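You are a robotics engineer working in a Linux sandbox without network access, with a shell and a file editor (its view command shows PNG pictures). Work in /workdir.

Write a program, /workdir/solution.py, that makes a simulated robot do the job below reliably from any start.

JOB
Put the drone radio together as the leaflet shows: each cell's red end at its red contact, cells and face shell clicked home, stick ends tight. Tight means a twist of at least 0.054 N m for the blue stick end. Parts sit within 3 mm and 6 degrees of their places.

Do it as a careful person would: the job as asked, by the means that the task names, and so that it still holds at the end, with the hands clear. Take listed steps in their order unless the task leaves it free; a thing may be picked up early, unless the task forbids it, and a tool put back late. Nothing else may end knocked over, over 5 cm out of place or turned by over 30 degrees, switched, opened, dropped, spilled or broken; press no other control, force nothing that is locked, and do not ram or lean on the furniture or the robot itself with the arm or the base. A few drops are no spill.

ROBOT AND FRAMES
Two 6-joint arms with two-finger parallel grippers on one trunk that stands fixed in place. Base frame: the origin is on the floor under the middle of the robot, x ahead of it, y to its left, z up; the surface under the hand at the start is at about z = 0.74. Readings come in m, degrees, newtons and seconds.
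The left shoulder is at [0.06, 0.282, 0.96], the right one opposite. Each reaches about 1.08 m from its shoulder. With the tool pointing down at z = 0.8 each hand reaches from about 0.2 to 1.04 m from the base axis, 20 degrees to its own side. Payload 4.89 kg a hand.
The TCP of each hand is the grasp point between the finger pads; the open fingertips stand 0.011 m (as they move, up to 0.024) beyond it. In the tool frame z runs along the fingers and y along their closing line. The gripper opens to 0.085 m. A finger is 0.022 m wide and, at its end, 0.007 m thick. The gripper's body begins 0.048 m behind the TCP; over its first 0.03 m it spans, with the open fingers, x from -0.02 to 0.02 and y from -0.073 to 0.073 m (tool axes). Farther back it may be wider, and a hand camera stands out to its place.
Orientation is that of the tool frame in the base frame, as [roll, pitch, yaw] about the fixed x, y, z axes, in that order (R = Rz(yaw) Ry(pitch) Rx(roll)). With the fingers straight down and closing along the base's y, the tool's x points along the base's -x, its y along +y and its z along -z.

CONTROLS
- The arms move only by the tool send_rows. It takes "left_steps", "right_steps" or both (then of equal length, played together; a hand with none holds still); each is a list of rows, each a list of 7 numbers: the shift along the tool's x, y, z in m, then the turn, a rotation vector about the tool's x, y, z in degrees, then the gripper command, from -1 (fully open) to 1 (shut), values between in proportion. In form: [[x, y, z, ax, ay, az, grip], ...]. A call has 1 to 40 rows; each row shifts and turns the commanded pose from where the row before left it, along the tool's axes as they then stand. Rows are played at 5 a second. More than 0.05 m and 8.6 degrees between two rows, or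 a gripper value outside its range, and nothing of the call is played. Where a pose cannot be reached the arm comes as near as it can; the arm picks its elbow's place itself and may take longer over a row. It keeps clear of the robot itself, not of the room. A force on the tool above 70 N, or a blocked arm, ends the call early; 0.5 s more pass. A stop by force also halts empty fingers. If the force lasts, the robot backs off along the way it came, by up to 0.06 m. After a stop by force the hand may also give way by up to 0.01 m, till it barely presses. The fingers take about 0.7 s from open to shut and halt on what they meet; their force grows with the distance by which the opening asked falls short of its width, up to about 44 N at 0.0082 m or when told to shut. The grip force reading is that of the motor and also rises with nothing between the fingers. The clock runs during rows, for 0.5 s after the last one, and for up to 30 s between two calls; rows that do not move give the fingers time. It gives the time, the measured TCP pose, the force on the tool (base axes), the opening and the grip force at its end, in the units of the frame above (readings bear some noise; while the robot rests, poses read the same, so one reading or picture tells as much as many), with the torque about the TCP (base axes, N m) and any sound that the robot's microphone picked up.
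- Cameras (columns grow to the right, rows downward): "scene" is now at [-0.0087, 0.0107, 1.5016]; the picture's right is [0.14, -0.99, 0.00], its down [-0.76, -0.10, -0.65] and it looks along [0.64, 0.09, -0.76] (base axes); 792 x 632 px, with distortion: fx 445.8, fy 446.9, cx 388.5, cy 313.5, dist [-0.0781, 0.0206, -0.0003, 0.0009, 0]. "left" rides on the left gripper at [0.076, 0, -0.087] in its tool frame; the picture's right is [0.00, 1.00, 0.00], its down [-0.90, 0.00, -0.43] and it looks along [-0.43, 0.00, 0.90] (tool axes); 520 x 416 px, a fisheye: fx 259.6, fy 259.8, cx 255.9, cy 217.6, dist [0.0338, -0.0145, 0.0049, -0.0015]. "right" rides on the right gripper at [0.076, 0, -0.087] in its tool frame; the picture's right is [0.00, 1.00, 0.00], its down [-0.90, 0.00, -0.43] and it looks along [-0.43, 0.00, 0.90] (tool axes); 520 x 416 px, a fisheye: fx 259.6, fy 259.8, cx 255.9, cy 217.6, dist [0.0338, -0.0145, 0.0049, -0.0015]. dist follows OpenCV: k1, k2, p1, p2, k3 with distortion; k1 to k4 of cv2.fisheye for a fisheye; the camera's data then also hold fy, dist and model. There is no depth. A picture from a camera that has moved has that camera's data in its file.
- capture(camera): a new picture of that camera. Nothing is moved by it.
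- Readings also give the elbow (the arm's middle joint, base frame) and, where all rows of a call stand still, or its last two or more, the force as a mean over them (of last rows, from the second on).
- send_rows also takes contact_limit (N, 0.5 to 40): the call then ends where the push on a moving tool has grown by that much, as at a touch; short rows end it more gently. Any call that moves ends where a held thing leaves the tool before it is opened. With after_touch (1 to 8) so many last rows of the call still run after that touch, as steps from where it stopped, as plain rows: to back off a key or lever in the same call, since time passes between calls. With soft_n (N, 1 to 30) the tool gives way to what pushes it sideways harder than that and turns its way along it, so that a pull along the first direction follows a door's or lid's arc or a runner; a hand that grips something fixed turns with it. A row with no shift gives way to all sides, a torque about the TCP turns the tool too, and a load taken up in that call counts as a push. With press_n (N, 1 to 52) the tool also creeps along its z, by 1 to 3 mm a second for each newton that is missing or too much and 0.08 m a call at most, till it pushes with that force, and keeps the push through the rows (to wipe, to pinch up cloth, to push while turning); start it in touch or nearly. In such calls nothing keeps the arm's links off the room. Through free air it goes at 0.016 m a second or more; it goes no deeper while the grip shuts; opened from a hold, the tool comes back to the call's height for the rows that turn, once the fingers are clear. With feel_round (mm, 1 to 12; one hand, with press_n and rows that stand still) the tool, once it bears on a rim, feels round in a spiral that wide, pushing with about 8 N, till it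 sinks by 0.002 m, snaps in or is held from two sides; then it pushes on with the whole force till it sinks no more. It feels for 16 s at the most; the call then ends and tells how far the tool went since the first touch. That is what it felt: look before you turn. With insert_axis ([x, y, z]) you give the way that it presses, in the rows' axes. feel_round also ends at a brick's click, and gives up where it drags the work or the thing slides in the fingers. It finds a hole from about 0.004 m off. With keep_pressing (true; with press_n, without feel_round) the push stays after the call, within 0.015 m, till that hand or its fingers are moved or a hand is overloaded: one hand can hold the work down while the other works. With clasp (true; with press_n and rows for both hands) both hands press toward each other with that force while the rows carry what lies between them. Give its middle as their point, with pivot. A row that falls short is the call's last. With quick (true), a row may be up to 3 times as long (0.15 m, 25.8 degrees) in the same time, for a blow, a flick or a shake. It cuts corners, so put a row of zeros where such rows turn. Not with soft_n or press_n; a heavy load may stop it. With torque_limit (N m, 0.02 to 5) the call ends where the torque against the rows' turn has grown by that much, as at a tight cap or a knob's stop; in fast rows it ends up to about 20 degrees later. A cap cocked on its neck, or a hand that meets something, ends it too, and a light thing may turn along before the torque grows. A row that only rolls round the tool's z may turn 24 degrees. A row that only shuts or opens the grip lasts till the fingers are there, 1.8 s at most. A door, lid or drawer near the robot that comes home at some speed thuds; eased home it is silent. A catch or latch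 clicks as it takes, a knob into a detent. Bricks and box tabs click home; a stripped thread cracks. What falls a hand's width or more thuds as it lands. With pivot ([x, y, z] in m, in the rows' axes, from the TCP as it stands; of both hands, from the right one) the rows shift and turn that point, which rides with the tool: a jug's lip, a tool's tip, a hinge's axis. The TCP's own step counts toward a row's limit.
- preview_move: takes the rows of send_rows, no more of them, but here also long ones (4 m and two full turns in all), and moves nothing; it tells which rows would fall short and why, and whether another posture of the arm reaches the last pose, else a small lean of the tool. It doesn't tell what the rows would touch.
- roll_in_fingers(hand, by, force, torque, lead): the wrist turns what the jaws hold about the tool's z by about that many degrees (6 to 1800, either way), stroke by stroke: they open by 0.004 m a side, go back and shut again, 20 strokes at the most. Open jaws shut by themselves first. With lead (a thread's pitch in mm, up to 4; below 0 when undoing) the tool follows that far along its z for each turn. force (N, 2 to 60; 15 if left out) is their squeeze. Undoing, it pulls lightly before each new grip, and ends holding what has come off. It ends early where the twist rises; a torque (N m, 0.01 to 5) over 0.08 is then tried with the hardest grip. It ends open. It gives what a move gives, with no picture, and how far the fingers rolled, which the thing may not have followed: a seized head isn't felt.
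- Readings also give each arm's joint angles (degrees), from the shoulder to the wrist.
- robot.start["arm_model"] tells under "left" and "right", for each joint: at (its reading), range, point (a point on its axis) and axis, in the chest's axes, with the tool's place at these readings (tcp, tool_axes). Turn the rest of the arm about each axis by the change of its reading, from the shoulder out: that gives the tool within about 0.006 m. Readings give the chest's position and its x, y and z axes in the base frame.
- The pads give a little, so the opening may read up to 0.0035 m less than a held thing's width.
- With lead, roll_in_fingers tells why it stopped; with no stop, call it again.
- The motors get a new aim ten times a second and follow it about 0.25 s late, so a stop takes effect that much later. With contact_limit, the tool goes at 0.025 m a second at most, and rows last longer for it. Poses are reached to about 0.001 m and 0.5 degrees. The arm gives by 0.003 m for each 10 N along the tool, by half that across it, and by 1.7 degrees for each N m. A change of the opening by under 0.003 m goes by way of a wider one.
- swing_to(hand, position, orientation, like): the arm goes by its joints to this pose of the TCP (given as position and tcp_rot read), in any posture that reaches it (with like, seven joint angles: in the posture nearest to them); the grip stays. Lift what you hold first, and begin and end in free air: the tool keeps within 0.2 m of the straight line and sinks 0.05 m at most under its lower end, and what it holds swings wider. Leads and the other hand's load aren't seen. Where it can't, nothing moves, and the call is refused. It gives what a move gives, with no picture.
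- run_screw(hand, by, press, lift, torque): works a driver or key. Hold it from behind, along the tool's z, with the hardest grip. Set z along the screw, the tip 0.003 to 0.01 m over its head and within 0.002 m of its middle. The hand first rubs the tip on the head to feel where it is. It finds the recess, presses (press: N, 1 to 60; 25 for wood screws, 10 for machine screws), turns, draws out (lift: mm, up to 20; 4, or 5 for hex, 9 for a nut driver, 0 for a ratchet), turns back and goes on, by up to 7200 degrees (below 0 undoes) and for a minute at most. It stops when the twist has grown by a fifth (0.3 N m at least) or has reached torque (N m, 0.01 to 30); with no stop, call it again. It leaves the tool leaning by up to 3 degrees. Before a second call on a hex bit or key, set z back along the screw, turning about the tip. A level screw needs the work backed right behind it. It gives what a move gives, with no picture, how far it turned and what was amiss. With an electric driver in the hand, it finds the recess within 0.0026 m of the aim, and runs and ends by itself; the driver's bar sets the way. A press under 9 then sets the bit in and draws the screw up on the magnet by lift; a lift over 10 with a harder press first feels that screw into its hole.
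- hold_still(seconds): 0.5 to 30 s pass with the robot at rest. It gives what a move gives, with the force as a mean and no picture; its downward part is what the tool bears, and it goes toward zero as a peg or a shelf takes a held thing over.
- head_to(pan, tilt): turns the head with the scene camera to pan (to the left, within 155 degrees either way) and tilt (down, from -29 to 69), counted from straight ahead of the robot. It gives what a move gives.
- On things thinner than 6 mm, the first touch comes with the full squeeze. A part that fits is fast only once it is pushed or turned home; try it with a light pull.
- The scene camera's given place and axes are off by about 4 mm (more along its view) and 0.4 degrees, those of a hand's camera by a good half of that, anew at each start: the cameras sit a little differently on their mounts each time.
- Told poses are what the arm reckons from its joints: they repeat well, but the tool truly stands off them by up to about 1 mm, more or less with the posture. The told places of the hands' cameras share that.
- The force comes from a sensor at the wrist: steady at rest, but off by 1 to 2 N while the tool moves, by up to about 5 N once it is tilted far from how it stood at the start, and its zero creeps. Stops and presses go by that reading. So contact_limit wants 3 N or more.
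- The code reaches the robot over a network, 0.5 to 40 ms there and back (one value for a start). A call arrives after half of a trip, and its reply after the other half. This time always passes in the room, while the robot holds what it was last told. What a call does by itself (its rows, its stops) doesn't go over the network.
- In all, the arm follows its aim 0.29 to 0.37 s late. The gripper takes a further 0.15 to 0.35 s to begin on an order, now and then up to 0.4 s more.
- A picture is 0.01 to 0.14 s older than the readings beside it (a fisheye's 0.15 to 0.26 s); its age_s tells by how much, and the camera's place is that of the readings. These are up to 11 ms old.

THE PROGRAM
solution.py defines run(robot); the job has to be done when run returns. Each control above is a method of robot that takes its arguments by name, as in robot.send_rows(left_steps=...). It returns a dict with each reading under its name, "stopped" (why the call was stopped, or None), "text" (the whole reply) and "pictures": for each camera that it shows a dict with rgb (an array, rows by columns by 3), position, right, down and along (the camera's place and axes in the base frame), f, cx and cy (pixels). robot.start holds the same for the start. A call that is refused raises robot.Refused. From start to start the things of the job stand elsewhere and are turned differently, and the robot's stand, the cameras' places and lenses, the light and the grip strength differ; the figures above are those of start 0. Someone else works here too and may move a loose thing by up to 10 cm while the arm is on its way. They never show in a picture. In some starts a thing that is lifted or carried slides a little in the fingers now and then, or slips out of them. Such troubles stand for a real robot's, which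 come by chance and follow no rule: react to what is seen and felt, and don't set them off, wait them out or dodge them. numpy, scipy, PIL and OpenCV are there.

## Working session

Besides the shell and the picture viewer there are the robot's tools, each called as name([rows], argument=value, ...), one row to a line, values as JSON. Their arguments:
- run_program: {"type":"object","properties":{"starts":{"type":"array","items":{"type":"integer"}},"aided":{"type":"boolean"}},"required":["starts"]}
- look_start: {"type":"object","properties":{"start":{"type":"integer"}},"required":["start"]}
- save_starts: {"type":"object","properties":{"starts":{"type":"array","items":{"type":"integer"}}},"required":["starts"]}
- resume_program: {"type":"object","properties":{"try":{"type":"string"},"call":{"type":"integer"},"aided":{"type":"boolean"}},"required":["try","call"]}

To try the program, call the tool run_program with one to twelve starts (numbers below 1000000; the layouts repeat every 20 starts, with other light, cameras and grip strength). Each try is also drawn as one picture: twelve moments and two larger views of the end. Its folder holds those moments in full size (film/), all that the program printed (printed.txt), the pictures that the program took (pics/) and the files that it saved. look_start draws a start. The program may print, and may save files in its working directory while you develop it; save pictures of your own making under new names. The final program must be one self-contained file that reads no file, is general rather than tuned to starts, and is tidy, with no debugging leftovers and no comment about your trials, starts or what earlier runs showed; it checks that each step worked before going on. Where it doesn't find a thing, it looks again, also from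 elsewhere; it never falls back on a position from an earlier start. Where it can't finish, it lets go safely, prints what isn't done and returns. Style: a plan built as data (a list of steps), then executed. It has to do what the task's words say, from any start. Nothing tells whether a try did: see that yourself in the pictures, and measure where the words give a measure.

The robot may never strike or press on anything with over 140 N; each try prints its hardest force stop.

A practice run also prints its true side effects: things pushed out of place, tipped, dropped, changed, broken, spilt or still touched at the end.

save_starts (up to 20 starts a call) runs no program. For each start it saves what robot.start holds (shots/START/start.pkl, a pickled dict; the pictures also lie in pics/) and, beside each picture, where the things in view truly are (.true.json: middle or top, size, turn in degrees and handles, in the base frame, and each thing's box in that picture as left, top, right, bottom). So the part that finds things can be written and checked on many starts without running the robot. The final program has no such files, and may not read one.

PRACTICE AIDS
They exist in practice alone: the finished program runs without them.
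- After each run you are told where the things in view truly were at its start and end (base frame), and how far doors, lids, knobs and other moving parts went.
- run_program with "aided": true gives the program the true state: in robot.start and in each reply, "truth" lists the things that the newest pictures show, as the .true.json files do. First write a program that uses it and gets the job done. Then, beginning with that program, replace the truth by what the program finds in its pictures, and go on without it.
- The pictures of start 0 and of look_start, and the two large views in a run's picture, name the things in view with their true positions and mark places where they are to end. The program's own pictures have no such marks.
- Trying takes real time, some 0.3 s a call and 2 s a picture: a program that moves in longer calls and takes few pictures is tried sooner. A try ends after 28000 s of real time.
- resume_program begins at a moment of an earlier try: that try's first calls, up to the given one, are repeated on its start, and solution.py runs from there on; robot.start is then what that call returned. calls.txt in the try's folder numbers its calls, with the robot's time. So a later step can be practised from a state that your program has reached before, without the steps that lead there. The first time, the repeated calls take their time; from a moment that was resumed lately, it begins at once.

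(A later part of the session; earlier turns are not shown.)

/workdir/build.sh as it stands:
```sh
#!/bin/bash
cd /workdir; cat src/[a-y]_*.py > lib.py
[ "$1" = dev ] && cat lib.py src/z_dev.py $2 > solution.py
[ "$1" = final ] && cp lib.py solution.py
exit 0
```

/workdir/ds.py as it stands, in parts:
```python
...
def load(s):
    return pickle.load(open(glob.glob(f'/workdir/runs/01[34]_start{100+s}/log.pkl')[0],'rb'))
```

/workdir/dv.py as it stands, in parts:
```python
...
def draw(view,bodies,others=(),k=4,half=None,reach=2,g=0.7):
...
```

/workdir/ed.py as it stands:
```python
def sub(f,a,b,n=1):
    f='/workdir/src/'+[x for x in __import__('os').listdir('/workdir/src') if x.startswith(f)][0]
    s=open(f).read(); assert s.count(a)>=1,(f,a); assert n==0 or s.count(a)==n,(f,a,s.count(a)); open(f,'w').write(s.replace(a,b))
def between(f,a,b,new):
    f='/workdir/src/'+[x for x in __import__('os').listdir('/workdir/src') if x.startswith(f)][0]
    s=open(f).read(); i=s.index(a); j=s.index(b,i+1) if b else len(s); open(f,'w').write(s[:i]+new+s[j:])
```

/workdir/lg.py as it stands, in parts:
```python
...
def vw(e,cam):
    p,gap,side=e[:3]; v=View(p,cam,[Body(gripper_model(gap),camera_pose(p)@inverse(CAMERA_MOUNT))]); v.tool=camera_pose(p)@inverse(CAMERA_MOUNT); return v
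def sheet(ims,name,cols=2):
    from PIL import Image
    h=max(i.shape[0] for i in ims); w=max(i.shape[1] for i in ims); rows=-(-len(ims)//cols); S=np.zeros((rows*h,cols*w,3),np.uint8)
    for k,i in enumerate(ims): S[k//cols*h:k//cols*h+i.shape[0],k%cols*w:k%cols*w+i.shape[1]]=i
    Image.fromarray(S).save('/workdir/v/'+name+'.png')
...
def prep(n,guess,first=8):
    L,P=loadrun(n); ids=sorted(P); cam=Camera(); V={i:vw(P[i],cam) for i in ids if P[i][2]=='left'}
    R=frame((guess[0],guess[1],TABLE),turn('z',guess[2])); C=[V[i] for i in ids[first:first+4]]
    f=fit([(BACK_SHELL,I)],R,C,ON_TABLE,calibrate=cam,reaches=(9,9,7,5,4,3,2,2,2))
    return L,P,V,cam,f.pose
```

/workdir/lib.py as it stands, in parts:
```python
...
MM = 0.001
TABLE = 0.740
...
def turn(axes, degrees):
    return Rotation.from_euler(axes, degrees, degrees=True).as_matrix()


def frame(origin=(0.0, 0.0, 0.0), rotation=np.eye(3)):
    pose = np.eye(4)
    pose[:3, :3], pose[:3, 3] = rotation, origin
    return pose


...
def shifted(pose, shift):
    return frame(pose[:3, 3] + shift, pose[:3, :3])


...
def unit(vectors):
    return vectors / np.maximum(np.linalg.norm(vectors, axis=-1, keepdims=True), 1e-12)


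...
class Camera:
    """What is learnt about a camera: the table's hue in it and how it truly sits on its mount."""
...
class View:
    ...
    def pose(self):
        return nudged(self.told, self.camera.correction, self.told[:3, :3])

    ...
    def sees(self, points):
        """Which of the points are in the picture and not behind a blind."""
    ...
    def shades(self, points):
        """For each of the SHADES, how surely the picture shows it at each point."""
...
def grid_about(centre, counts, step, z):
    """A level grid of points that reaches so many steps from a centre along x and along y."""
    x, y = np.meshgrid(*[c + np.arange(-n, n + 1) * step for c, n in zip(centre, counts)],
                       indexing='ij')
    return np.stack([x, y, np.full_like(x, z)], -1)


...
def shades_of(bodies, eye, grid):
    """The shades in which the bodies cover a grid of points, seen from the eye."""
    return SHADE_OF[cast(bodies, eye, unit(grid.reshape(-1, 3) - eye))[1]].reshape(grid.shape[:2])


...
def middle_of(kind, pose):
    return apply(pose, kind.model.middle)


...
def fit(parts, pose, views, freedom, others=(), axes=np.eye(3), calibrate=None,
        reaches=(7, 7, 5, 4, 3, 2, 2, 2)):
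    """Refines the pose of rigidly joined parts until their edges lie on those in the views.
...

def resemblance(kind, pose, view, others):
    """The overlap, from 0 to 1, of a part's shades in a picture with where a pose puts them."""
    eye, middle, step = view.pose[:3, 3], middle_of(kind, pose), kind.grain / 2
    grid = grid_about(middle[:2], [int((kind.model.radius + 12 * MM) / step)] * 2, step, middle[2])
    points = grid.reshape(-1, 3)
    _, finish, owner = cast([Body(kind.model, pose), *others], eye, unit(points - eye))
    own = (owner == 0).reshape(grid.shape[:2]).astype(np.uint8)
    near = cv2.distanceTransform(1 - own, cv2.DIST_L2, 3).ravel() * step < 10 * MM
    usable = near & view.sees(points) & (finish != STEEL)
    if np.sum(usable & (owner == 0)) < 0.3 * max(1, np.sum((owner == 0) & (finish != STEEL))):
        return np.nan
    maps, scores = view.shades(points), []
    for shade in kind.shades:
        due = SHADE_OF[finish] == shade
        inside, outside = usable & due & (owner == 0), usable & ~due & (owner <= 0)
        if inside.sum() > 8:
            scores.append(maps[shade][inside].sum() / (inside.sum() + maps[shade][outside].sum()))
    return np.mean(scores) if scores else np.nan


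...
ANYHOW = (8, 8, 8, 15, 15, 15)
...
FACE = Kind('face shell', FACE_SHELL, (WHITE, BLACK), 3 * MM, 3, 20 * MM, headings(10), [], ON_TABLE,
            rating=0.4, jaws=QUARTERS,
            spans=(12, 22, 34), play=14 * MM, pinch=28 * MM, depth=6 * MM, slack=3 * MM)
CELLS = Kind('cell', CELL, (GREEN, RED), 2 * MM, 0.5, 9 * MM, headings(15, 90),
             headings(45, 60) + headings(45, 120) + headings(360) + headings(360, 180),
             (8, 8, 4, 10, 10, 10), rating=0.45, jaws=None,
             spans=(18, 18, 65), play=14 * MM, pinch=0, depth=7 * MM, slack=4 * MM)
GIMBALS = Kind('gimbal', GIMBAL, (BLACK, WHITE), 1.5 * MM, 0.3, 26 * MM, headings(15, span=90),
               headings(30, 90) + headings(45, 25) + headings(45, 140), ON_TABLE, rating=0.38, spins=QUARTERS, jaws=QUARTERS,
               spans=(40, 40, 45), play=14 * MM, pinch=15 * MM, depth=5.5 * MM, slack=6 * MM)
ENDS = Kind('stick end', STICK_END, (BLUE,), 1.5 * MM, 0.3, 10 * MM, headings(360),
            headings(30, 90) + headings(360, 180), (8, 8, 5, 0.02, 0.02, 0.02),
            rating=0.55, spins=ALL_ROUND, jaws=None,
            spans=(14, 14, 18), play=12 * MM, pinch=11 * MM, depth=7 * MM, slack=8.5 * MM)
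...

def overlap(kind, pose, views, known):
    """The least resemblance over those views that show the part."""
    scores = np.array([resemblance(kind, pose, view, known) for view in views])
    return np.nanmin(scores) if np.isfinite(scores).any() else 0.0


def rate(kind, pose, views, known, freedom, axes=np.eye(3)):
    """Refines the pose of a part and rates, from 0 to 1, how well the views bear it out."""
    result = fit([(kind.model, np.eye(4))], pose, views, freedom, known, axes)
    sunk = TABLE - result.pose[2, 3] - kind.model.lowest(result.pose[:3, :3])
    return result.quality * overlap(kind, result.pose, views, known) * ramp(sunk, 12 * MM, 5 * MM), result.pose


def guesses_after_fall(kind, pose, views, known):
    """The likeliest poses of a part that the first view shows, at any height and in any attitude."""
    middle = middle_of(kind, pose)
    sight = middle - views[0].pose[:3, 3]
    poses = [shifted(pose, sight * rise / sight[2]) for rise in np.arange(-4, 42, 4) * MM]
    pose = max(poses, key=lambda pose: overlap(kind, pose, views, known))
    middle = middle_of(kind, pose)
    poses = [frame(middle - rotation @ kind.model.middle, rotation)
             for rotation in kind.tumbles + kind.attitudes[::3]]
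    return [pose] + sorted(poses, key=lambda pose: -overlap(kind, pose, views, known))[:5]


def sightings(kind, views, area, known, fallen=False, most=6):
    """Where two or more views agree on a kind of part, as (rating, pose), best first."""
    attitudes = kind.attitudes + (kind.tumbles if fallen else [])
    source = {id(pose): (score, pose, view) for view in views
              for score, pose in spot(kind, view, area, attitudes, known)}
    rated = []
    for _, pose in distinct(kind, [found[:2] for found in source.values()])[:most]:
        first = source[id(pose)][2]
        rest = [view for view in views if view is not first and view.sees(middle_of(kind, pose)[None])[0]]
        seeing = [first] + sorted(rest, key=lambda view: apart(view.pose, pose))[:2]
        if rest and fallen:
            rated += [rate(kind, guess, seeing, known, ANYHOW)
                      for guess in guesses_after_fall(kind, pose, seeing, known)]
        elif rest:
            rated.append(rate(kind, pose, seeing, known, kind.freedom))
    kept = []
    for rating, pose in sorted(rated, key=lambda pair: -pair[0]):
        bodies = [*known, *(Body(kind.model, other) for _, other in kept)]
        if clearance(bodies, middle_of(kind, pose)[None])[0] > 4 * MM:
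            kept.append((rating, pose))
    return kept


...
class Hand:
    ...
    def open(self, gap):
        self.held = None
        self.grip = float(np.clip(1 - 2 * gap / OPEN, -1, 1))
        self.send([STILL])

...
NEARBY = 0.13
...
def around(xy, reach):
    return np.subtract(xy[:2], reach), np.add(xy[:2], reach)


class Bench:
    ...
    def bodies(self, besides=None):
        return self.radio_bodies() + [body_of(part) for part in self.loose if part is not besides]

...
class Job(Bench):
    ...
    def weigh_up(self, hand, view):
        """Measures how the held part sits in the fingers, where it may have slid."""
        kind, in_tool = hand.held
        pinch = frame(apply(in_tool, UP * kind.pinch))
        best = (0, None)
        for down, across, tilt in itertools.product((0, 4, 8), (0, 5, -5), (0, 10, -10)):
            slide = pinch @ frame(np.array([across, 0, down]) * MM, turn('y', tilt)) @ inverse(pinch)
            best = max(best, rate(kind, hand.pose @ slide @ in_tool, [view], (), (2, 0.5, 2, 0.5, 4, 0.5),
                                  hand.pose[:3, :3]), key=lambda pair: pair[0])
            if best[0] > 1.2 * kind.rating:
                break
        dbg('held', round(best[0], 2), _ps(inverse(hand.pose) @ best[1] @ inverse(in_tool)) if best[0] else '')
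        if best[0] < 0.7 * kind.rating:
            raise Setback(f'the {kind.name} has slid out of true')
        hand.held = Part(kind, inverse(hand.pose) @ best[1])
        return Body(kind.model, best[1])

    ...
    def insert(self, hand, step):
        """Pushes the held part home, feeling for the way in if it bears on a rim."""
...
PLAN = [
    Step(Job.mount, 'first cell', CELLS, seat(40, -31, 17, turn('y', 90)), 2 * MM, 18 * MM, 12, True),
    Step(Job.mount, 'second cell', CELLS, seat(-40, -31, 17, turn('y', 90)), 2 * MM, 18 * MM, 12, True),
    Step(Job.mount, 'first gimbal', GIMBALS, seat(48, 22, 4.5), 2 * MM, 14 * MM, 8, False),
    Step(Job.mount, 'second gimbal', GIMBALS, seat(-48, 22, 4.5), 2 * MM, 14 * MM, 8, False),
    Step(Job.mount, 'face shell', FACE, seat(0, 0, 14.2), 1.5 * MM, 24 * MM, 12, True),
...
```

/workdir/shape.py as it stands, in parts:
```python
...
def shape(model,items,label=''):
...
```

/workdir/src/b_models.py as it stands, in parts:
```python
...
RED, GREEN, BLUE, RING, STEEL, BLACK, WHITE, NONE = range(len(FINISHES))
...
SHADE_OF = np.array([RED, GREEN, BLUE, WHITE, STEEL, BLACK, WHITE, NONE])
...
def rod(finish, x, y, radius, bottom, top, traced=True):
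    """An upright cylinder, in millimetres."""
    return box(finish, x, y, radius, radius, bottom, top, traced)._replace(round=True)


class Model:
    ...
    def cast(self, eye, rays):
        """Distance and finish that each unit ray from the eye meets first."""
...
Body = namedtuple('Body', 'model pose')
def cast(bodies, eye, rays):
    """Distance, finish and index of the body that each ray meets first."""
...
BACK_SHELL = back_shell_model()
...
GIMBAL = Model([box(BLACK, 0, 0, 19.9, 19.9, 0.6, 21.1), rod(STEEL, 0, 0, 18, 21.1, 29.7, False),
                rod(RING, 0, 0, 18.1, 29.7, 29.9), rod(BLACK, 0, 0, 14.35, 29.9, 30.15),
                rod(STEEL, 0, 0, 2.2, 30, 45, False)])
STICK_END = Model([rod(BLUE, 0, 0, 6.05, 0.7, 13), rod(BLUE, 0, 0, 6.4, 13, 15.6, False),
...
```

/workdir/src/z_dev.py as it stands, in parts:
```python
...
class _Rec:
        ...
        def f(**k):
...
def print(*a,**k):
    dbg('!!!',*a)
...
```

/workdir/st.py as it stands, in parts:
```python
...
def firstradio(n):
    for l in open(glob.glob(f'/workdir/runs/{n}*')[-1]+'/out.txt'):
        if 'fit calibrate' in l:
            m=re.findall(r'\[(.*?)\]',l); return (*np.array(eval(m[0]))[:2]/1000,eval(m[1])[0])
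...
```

View /workdir/v/a.png

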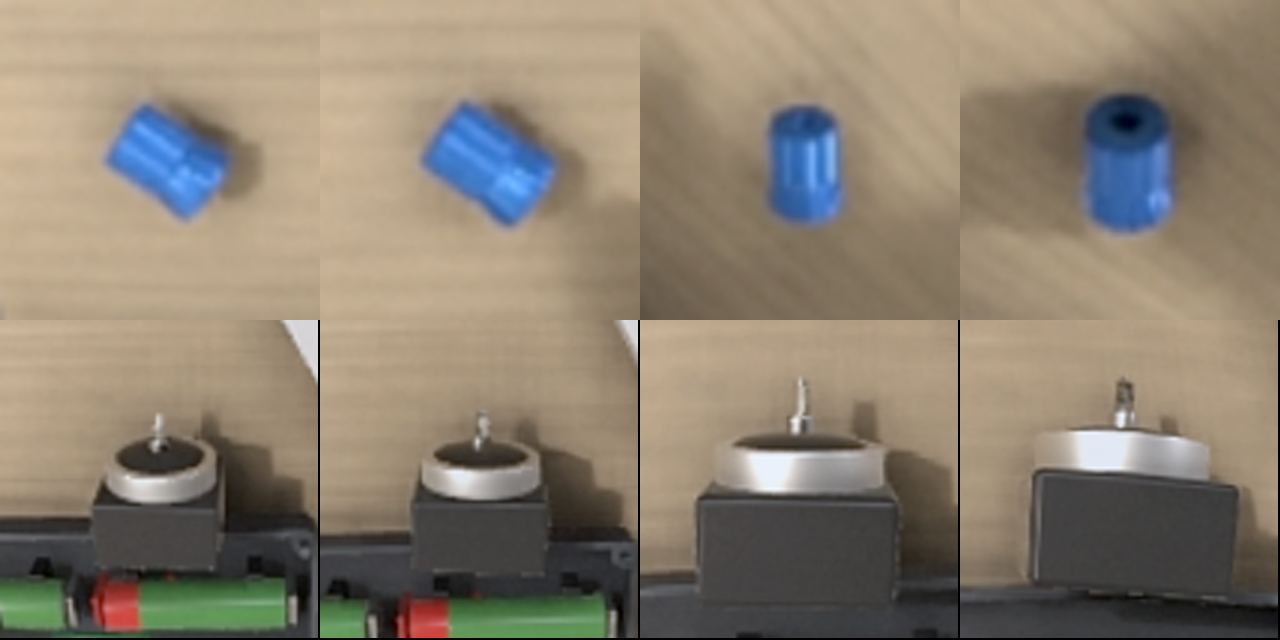

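```bash
cd /workdir && grep -v '^   T' runs/025_start150/out.txt | awk '/^#253/{f=1} f' | grep -v 'move<\|capture' | head -22 | cut -c1-170;  cat > /tmp/a.py <<'E'
import sys,re; sys.path.insert(0,'/workdir')
from st import *
n='025_start150'; L,P,V,cam,R=prep(n,firstradio(n))
Rr=frame((0.698,0.158,TABLE),turn('z',-88.5)); B=[Body(BACK_SHELL,Rr)]+[Body(s.kind.model,Rr@s.seat) for s in PLAN[:3]]
rot=turn('yz',(90,-178)); p0=frame(np.array([0.614,0.188,0.760])-rot@GIMBAL.middle,rot); ims=[]
for ids in ((231,233),(235,237)):
    vs=[V[i] for i in ids]; f=fit([(GIMBAL,I)],p0,vs,ANYHOW,B); print(ps(f.pose),middle_of(GIMBALS,f.pose),f.quality,[resemblance(GIMBALS,f.pose,v,B) for v in vs])
    ims+=[draw(v,[Body(GIMBAL,f.pose)],B,k=4,half=50) for v in vs]
    for v in vs:
        c=middle_of(GIMBALS,f.pose); G=grid_about(c[:2],(50,50),0.001,c[2]); m=v.shades(G); sh=shades_of([Body(GIMBAL,f.pose)],v.pose[:3,3],G)
        ims.append(cv2.resize(np.hstack([np.dstack([m[WHITE],m[BLACK],0*m[BLACK]]),np.dstack([sh==WHITE,sh==BLACK,sh==STEEL])]).astype(np.float32)*255,None,fx=2,fy=2).astype(np.uint8))
sheet(ims,'a',4)
E
python /tmp/a.py
```

```text
   sight face shell 8  0.53 [532, 279, 757]  ; 0.12 [875, -75, 757]  ; 0.10 [902, 22, 757] 
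   sight gimbal 8  0.09 [863, -116, 763]  ; 0.06 [900, 74, 763]  ; 0.05 [751, -349, 763] 
   sight gimbal 8 fallen 0.34 [826, -121, 753] [-0.68, -0.01, -0.73] ; 0.31 [846, -131, 771] [0.61, 0.01, 0.79] ; 0.17 [619, 184, 788] [0.62, -0.13, -0.77]
   sight stick end 8  0.81 [510, -125, 750]  ; 0.75 [664, -239, 749]  ; 0.09 [515, -325, 739] 
   fit calibrate back 4 [697.5, 157.4, 740.0] [-88.7, 0.0, 0.0] d [0.9, 1.2, 0.0] 0.2deg q0.86
   sight gimbal 2  0.04 [826, -135, 763]  ; 0.03 [968, -158, 763]  ; 0.02 [944, -52, 763] 
   sight gimbal 2 fallen 0.21 [813, -128, 756] [-0.99, 0.06, -0.15] ; 0.16 [872, -83, 811] [0.96, 0.06, 0.27] ; 0.05 [896, -64, 792] [0.98, 0.13, 0.13]
   sight gimbal 2  0.03 [857, 1, 763]  ; 0.03 [824, -122, 763]  ; 0.02 [823, -170, 763] 
   sight gimbal 2 fallen 0.10 [819, -127, 751] [-0.94, 0.01, -0.33] ; 0.00 [798, -67, 759] [0.72, -0.05, -0.69] ; 0.00 [800, -189, 729] [0.8, 0.04, -0.6]
   !!! mount the second gimbal: the gimbal is not where it was
   fit measure_radio back 2 [698.0, 157.9, 740.0] [-88.5, 0.0, -0.0] d [0.6, 0.5, 0.0] 0.3deg q0.74
   fit rate gimbal 2 [720.9, 204.3, 741.9] [-88.5, -0.1, -0.4] d [2.2, -2.2, -2.6] 0.5deg q0.10
   >>> second gimbal 0.04 [ 2.3  2.1 -2.6] 0.5
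   sight face shell 6  0.61 [532, 278, 757]  ; 0.11 [875, -72, 757]  ; 0.08 [903, 20, 757] 
   sight gimbal 6  0.09 [623, 188, 763]  ; 0.08 [856, -129, 763]  ; 0.04 [860, -10, 763] 
   sight gimbal 6 fallen 0.57 [613, 188, 757] [-1.0, 0.02, -0.04] ; 0.19 [814, -120, 762] [-0.74, -0.04, -0.67] ; 0.10 [832, 32, 781] [-0.82, 0.42, -0.38]
   sight stick end 6  0.76 [664, -240, 749]  ; 0.68 [510, -125, 749]  ; 0.30 [515, -324, 742] 
   sight gimbal 2  0.07 [625, 194, 763] 
   sight gimbal 2 fallen 0.15 [631, 169, 757] [-0.65, 0.06, -0.76] ; 0.08 [613, 203, 796] [-0.45, 0.56, -0.69]
   sight gimbal 2  0.05 [625, 191, 763] 
   sight gimbal 2 fallen 0.16 [632, 191, 759] [0.74, 0.13, -0.66] ; 0.02 [544, 277, 783] [-0.48, 0.22, 0.85] ; 0.02 [535, 262, 798] [-0.56, -0.58, 0.59]
   !!! mount the second gimbal: the gimbal is not where it was
[632.17 189.7  754.55] [-19.69  80.72 162.41] [0.61 0.19 0.76] 0.5610382674741531 [np.float64(0.6806398750681601), np.float64(0.6941406738141197)]
[635.34 188.52 758.14] [-106.69   86.34   71.58] [0.61 0.19 0.76] 0.7341478381651972 [np.float64(0.7394003141573655), np.float64(0.7897742219890757)]
```

View /workdir/v/a.png

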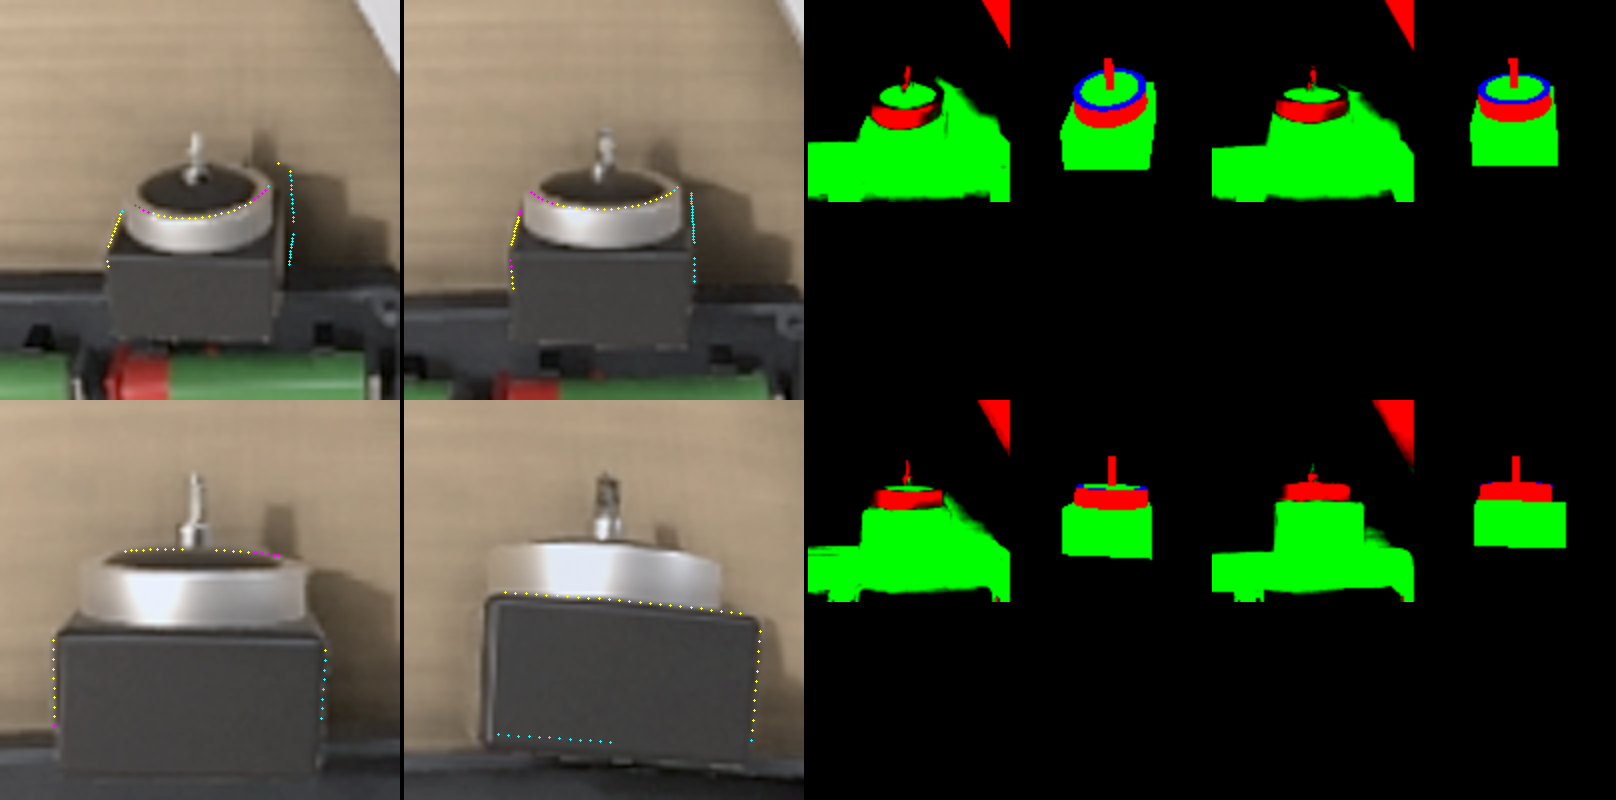

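```bash
cd /workdir && cat > /tmp/e.py <<'E'
import sys; sys.path.insert(0,'/workdir')
from ed import *
sub('g_',"""rate(kind, hand.pose @ slide @ in_tool, [view], (), (2, 0.5, 2, 0.5, 4, 0.5),
                                  hand.pose[:3, :3]), key=lambda pair: pair[0])""","""rate(kind, hand.pose @ slide @ in_tool, [view], self.bodies(),
                                  (2, 0.5, 2, 0.5, 4, 0.5), hand.pose[:3, :3]), key=lambda pair: pair[0])""")
E
python /tmp/e.py; ./build.sh; cat > mkcases.py <<'E'
import sys,re; sys.path.insert(0,'/workdir')
from st import *
NAMES={'cell':'lithium cell','gimbal':'stick gimbal','face shell':'radio face shell','stick end':'blue stick end'}
cases=[]
for d in sorted(sum([glob.glob(f'/workdir/runs/{p}*') for p in sys.argv[2:]],[])):
    n=d.split('/')[-1]; lines=open(d+'/out.txt').read().split('\n'); todo=[]; caps=[]; last=None; hot=False
    for l in lines:
        m=re.match(r'#(\d+) capture (\w+)',l)
        if m: caps.append((int(m[1]),m[2]))
        if 'fit measure_radio' in l or 'fit calibrate' in l:
            if float(l.split('q')[-1])>0.53: m=re.findall(r'\[(.*?)\]',l); last=(*np.array(eval(m[0]))[:2]/1000,eval(m[1])[0])
        m=re.match(r'   sight (cell|gimbal|face shell|stick end) 2 fallen(.*)',l)
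        if m and caps[-1][1]=='left': todo.append((m[1],caps[-2][0],caps[-1][0],last,m[2][:6]))
    if not todo: continue
    L,P,V,cam,R=prep(n,firstradio(n)); seen={}
    for name,a,b,rad,old in todo:
        T=P[b][3]; Rr=frame((rad[0],rad[1],TABLE),turn('z',rad[2])); xy=V[b].tool[:2,3]
        sh=[t for t in T if t['name']=='radio back shell']
        if sh and sh[0]['centre'][2]>0.753: continue
        mounted=[]; loose=[]
        for t in T:
            if t['name'] not in NAMES.values(): continue
            st=[k for k,s in enumerate(PLAN) if NAMES[s.kind.name]==t['name'] and np.linalg.norm(middle_of(s.kind,Rr@s.seat)-t['centre'])<0.004 and (t['tilt']<4 or s.kind is CELLS)]
            (mounted.append(st[0]) if st else loose.append(t))
        tg=[t for t in loose if t['name']==NAMES[name] and np.abs(np.array(t['centre'][:2])-xy).max()<0.1]
        if not tg: continue
        t=min(tg,key=lambda t:np.linalg.norm(np.array(t['centre'][:2])-xy)); key=(name,tuple(np.round(np.array(t['centre'])*200)),tuple(np.round(V[b].tool[:3,3]*50)))
        if key in seen: continue
        seen[key]=1
        cases.append(dict(run=n,name=name,ids=(a,b),pics=[P[a][:3],P[b][:3]],cam=(cam.hue,cam.correction),radio=Rr,mounted=mounted,truth=t,others=[u for u in tg if u is not t],xy=xy,old=old))
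pickle.dump(cases,open(sys.argv[1],'wb')); print(len(cases),{k:sum(c['name']==k for c in cases) for k in NAMES})
E
cat > tfall.py <<'E'
import sys,time; sys.path.insert(0,'/workdir')
from lg import *
from multiprocessing import Pool
cv2.setNumThreads(1)
KN={k.name:k for k in (CELLS,GIMBALS,FACE,ENDS)}
def setup(c):
    cam=Camera(*c['cam']); vs=[vw(p,cam) for p in c['pics']]
    return KN[c['name']],vs,[Body(BACK_SHELL,c['radio'])]+[Body(PLAN[k].kind.model,c['radio']@PLAN[k].seat) for k in c['mounted']]
def one(c):
    k,vs,B=setup(c); t0=time.time()
    f=sightings(k,vs,around(c['xy'],NEARBY),B,most=4)+sightings(k,vs,around(c['xy'],NEARBY),B,True,4); f.sort(key=lambda p:-p[0])
    f=[(r,p) for r,p in f if all(np.linalg.norm(middle_of(k,p)-u['centre'])>0.012 for u in c['others'])]
    r,p=f[0] if f else (0,np.eye(4)); e=np.linalg.norm(middle_of(k,p)-c['truth']['centre'])*1000
    tilt=np.degrees(np.arccos(np.clip(p[2,2],-1,1)))
    wrong=max([q for q,u in f if np.linalg.norm(middle_of(k,u)-c['truth']['centre'])>0.02],default=0)
    return r/k.rating,e,tilt,time.time()-t0,wrong/k.rating
if __name__=='__main__':
    C=pickle.load(open(sys.argv[1],'rb')); idx=[i for i,c in enumerate(C) if len(sys.argv)<3 or c['name'].startswith(sys.argv[2])]
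    R=np.array(Pool(2).map(one,[C[i] for i in idx],1))
    for i,r in zip(idx,R):
        c=C[i]
        if r[0]<1.2 or r[1]>4 or r[4]>0.8: print(i,c['run'][-3:],c['name'],c['ids'],np.round(np.array(c['truth']['centre'])*1000).astype(int),'t',c['truth']['tilt'],'->',r)
    print(len(R),'found',np.sum((R[:,0]>1)&(R[:,1]<5)),'wrong',np.sum((R[:,0]>1)&(R[:,1]>=5)),'median',np.median(R,0))
E
export OMP_NUM_THREADS=1; python mkcases.py cases1.pkl 023 024 025 && time python tfall.py cases1.pkl
```

```text
67 {'cell': 1, 'gimbal': 23, 'face shell': 14, 'stick end': 29}
1 133 gimbal (231, 233) [559 126 760] t 90 -> [ 1.55  1.26 93.32 20.47  1.03]
7 145 gimbal (163, 165) [529 -80 760] t 90 -> [ 1.41  4.23 89.05 16.07  0.1 ]
11 147 stick end (310, 312) [528  26 747] t 88 -> [ 1.64  2.42 86.09  1.3   1.55]
14 136 gimbal (177, 179) [616 113 760] t 90 -> [ 0.88  2.72 88.1  18.59  0.25]
15 136 gimbal (181, 183) [616 113 760] t 90 -> [  0.97  29.61 155.03  16.69   0.97]
16 136 face shell (289, 291) [660 317 775] t 19 -> [ 0.55 12.3   6.43 20.19  0.19]
19 136 stick end (341, 343) [710 -47 747] t 86 -> [  1.62 134.81   0.4    2.04   1.62]
29 141 gimbal (210, 212) [614 139 773] t 0 -> [ 0.72 12.6   0.   28.91  0.37]
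30 141 gimbal (214, 216) [614 139 773] t 0 -> [ 2.36  1.47  0.28 30.83  0.88]
37 142 gimbal (227, 229) [686 119 782] t 37 -> [  0.58 136.79 134.82  32.27   0.58]
38 142 face shell (295, 297) [682 204 780] t 14 -> [ 1.08  1.05 14.69 35.37  0.34]
39 150 gimbal (199, 201) [614 188 760] t 90 -> [ 1.02  3.24 84.36 31.65  0.15]
40 150 gimbal (203, 205) [614 188 760] t 90 -> [  0.38  21.31 143.99  21.99   0.38]
41 150 gimbal (227, 229) [614 188 760] t 90 -> [  0.41  33.76 130.97  29.56   0.41]
42 150 gimbal (461, 463) [614 188 760] t 90 -> [  0.72   7.54 117.56  20.09   0.14]
43 150 gimbal (599, 601) [614 188 760] t 90 -> [  0.44  15.27 146.17  26.33   0.08]
44 154 gimbal (232, 234) [479  40 773] t 0 -> [ 0.79 12.51  0.   35.61  0.64]
45 154 gimbal (236, 238) [479  40 773] t 0 -> [ 1.38  4.03 38.   31.85  0.45]
52 155 stick end (309, 311) [674 -62 747] t 86 -> [  1.72 151.49  90.51   2.44   1.72]
53 155 stick end (313, 315) [674 -62 747] t 86 -> [ 1.64  0.93 92.58  2.75  1.63]
58 167 gimbal (240, 242) [594 215 770] t 10 -> [ 0.82  9.29  0.   37.96  0.43]
59 167 gimbal (244, 246) [594 215 770] t 10 -> [ 1.22  8.46  0.   20.12  0.43]
61 167 stick end (355, 357) [560  51 749] t 180 -> [ 1.62 97.79  0.    2.66  1.62]
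67 found 52 wrong 4 median [ 1.65  1.17 84.3  15.21  0.07]
real	7m43.650s
user	13m58.396s
sys	1m10.636s
```

```bash
cd /workdir && cat > /tmp/e.py <<'E'
import sys; sys.path.insert(0,'/workdir')
from ed import *
sub('b_',"""                rod(RING, 0, 0, 18.1, 29.7, 29.9), rod(BLACK, 0, 0, 14.35, 29.9, 30.15),
                rod(STEEL, 0, 0, 2.2, 30, 45, False)])""","""                rod(STEEL, 0, 0, 18.05, 21.1, 21.2), rod(RING, 0, 0, 18.1, 29.7, 29.9),
                rod(BLACK, 0, 0, 14.35, 29.9, 30.15), rod(STEEL, 0, 0, 2.2, 30, 45, False)])""")
# resemblance as a reusable patch
between('c_',"def resemblance(",None,'''class Patch:
    """What a view shows about a place, sampled for comparing with poses of a kind of part."""

    def __init__(self, kind, view, middle, known, margin=12 * MM, coarseness=0.5):
        self.kind, self.eye, self.step = kind, view.pose[:3, 3], kind.grain * coarseness
        grid = grid_about(middle[:2], [int((kind.model.radius + margin) / self.step)] * 2, self.step, middle[2])
        points, self.shape = grid.reshape(-1, 3), grid.shape[:2]
        self.rays, self.seen, self.maps = unit(points - self.eye), view.sees(points), view.shades(points)
        self.depth, self.finish, _ = cast(known, self.eye, self.rays)

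    def resemblance(self, pose):
        """The overlap, from 0 to 1, of the part's shades in the picture with where a pose puts them."""
        depth, finish, _ = cast([Body(self.kind.model, pose)], self.eye, self.rays)
        own = depth < self.depth
        finish = np.where(own, finish, self.finish)
        away = cv2.distanceTransform((~own).reshape(self.shape).astype(np.uint8), cv2.DIST_L2, 3)
        usable = (away.ravel() * self.step < 10 * MM) & self.seen & (finish != STEEL)
        if np.sum(usable & own) < 0.3 * max(1, np.sum(own & (finish != STEEL))):
            return np.nan
        scores = []
        for shade in self.kind.shades:
            due, shown = SHADE_OF[finish] == shade, self.maps[shade]
            inside, outside = usable & due & own, usable & ~due & (own | np.isinf(self.depth))
            if inside.sum() * self.step ** 2 > 2 * self.kind.grain ** 2:
                scores.append(shown[inside].sum() / (inside.sum() + shown[outside].sum()))
        return np.mean(scores) if scores else np.nan


''')
between('d_',"def overlap(","def rate(",'''def least_resemblance(pose, patches):
    scores = np.array([patch.resemblance(pose) for patch in patches])
    return np.nanmin(scores) if np.isfinite(scores).any() else 0.0


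def overlap(kind, pose, views, known):
    """The least resemblance over those views that show the part."""
    return least_resemblance(pose, [Patch(kind, view, middle_of(kind, pose), known) for view in views])


''')
between('d_',"def guesses_after_fall(","def sightings(",'''def guesses_after_fall(kind, pose, views, known):
    """The likeliest poses of a part that the first view shows, at any height and in any attitude."""
    middle = middle_of(kind, pose)
    sight = unit(middle - views[0].pose[:3, 3])
    patches = [Patch(kind, view, middle, known, 30 * MM, 1) for view in views[:2]]
    merit = functools.partial(least_resemblance, patches=patches)

    def climb(pose, steps):
        """Shifts a pose for as long as its resemblance grows."""
        best = merit(pose)
        for step, shift in itertools.product(steps, (sight, *np.eye(3)[:2])):
            for sign in (1, -1):
                while (trial := merit(shifted(pose, sign * step * shift))) > best:
                    best, pose = trial, shifted(pose, sign * step * shift)
        return best, pose

    pose = max((shifted(pose, sight * rise / sight[2]) for rise in np.arange(-4, 42, 4) * MM), key=merit)
    middle = middle_of(kind, pose)
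    poses = [frame(middle - rotation @ kind.model.middle, rotation)
             for rotation in kind.tumbles + kind.attitudes[::3]]
    climbed = [climb(other, (6 * MM, 2 * MM)) for other in sorted(poses, key=merit)[-16:] + [pose]]
    return [pose] + [other for _, other in sorted(climbed, key=lambda pair: -pair[0])[:4]]


''')
E
cp -r src /tmp/src_a; python /tmp/e.py; ./build.sh; export OMP_NUM_THREADS=1; time python tfall.py cases1.pkl
```

```text
1 133 gimbal (231, 233) [559 126 760] t 90 -> [ 1.63  1.38 94.99 18.01  1.21]
2 133 face shell (306, 308) [659 186 776] t 5 -> [ 0.39 11.46 12.18 20.21  0.16]
11 147 stick end (310, 312) [528  26 747] t 88 -> [ 1.63  2.4  86.9   1.83  1.57]
14 136 gimbal (177, 179) [616 113 760] t 90 -> [  2.11  75.51 137.69  19.4    2.11]
15 136 gimbal (181, 183) [616 113 760] t 90 -> [  1.59  68.45 142.47  11.74   1.59]
19 136 stick end (341, 343) [710 -47 747] t 86 -> [  1.62 134.86   0.43   1.97   1.62]
29 141 gimbal (210, 212) [614 139 773] t 0 -> [ 0.71 12.6   0.   21.52  0.31]
37 142 gimbal (227, 229) [686 119 782] t 37 -> [  1.18 138.28 137.33  22.67   1.18]
38 142 face shell (295, 297) [682 204 780] t 14 -> [ 0.35 11.62  6.26 31.43  0.34]
44 154 gimbal (232, 234) [479  40 773] t 0 -> [  2.17  12.05 138.08  20.39   0.37]
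45 154 gimbal (236, 238) [479  40 773] t 0 -> [ 2.17  1.53  1.06 15.68  1.78]
52 155 stick end (309, 311) [674 -62 747] t 86 -> [  1.72 151.5   90.52   2.48   1.72]
53 155 stick end (313, 315) [674 -62 747] t 86 -> [  1.63 151.16  89.98   3.19   1.63]
59 167 gimbal (244, 246) [594 215 770] t 10 -> [ 1.22  8.46  0.   17.01  0.65]
61 167 stick end (355, 357) [560  51 749] t 180 -> [ 1.62 97.79  0.    2.73  1.62]
67 found 55 wrong 9 median [ 1.65  1.3  85.06 11.74  0.05]
real	6m51.995s
user	12m53.109s
sys	0m21.025s
```

```bash
cd /workdir && ls && wc -l src/*.py && cat build.sh
```

```text
ba.py
base.py
build.sh
cal0.py
cases1.pkl
cr.py
ds.py
dv.py
ed.py
fs.py
gj.py
hs.py
lg.py
lib.py
m0.npy
mkcases.py
pics
rs.sh
runs
shape.py
shots
so.sh
solution.py
src
st.py
start0
t_find.py
t_search.py
tab.py
tfall.py
tr.sh
v
vz.py
x_inject.py
xs.py
   80 src/a_geom.py
  219 src/b_models.py
  319 src/c_vision.py
  202 src/d_kinds.py
  174 src/e_hand.py
  221 src/f_bench.py
  350 src/g_job.py
   65 src/z_dev.py
 1630 total
#!/bin/bash
cd /workdir; cat src/[a-y]_*.py > lib.py
[ "$1" = dev ] && cat lib.py src/z_dev.py $2 > solution.py
[ "$1" = final ] && cp lib.py solution.py
exit 0
```

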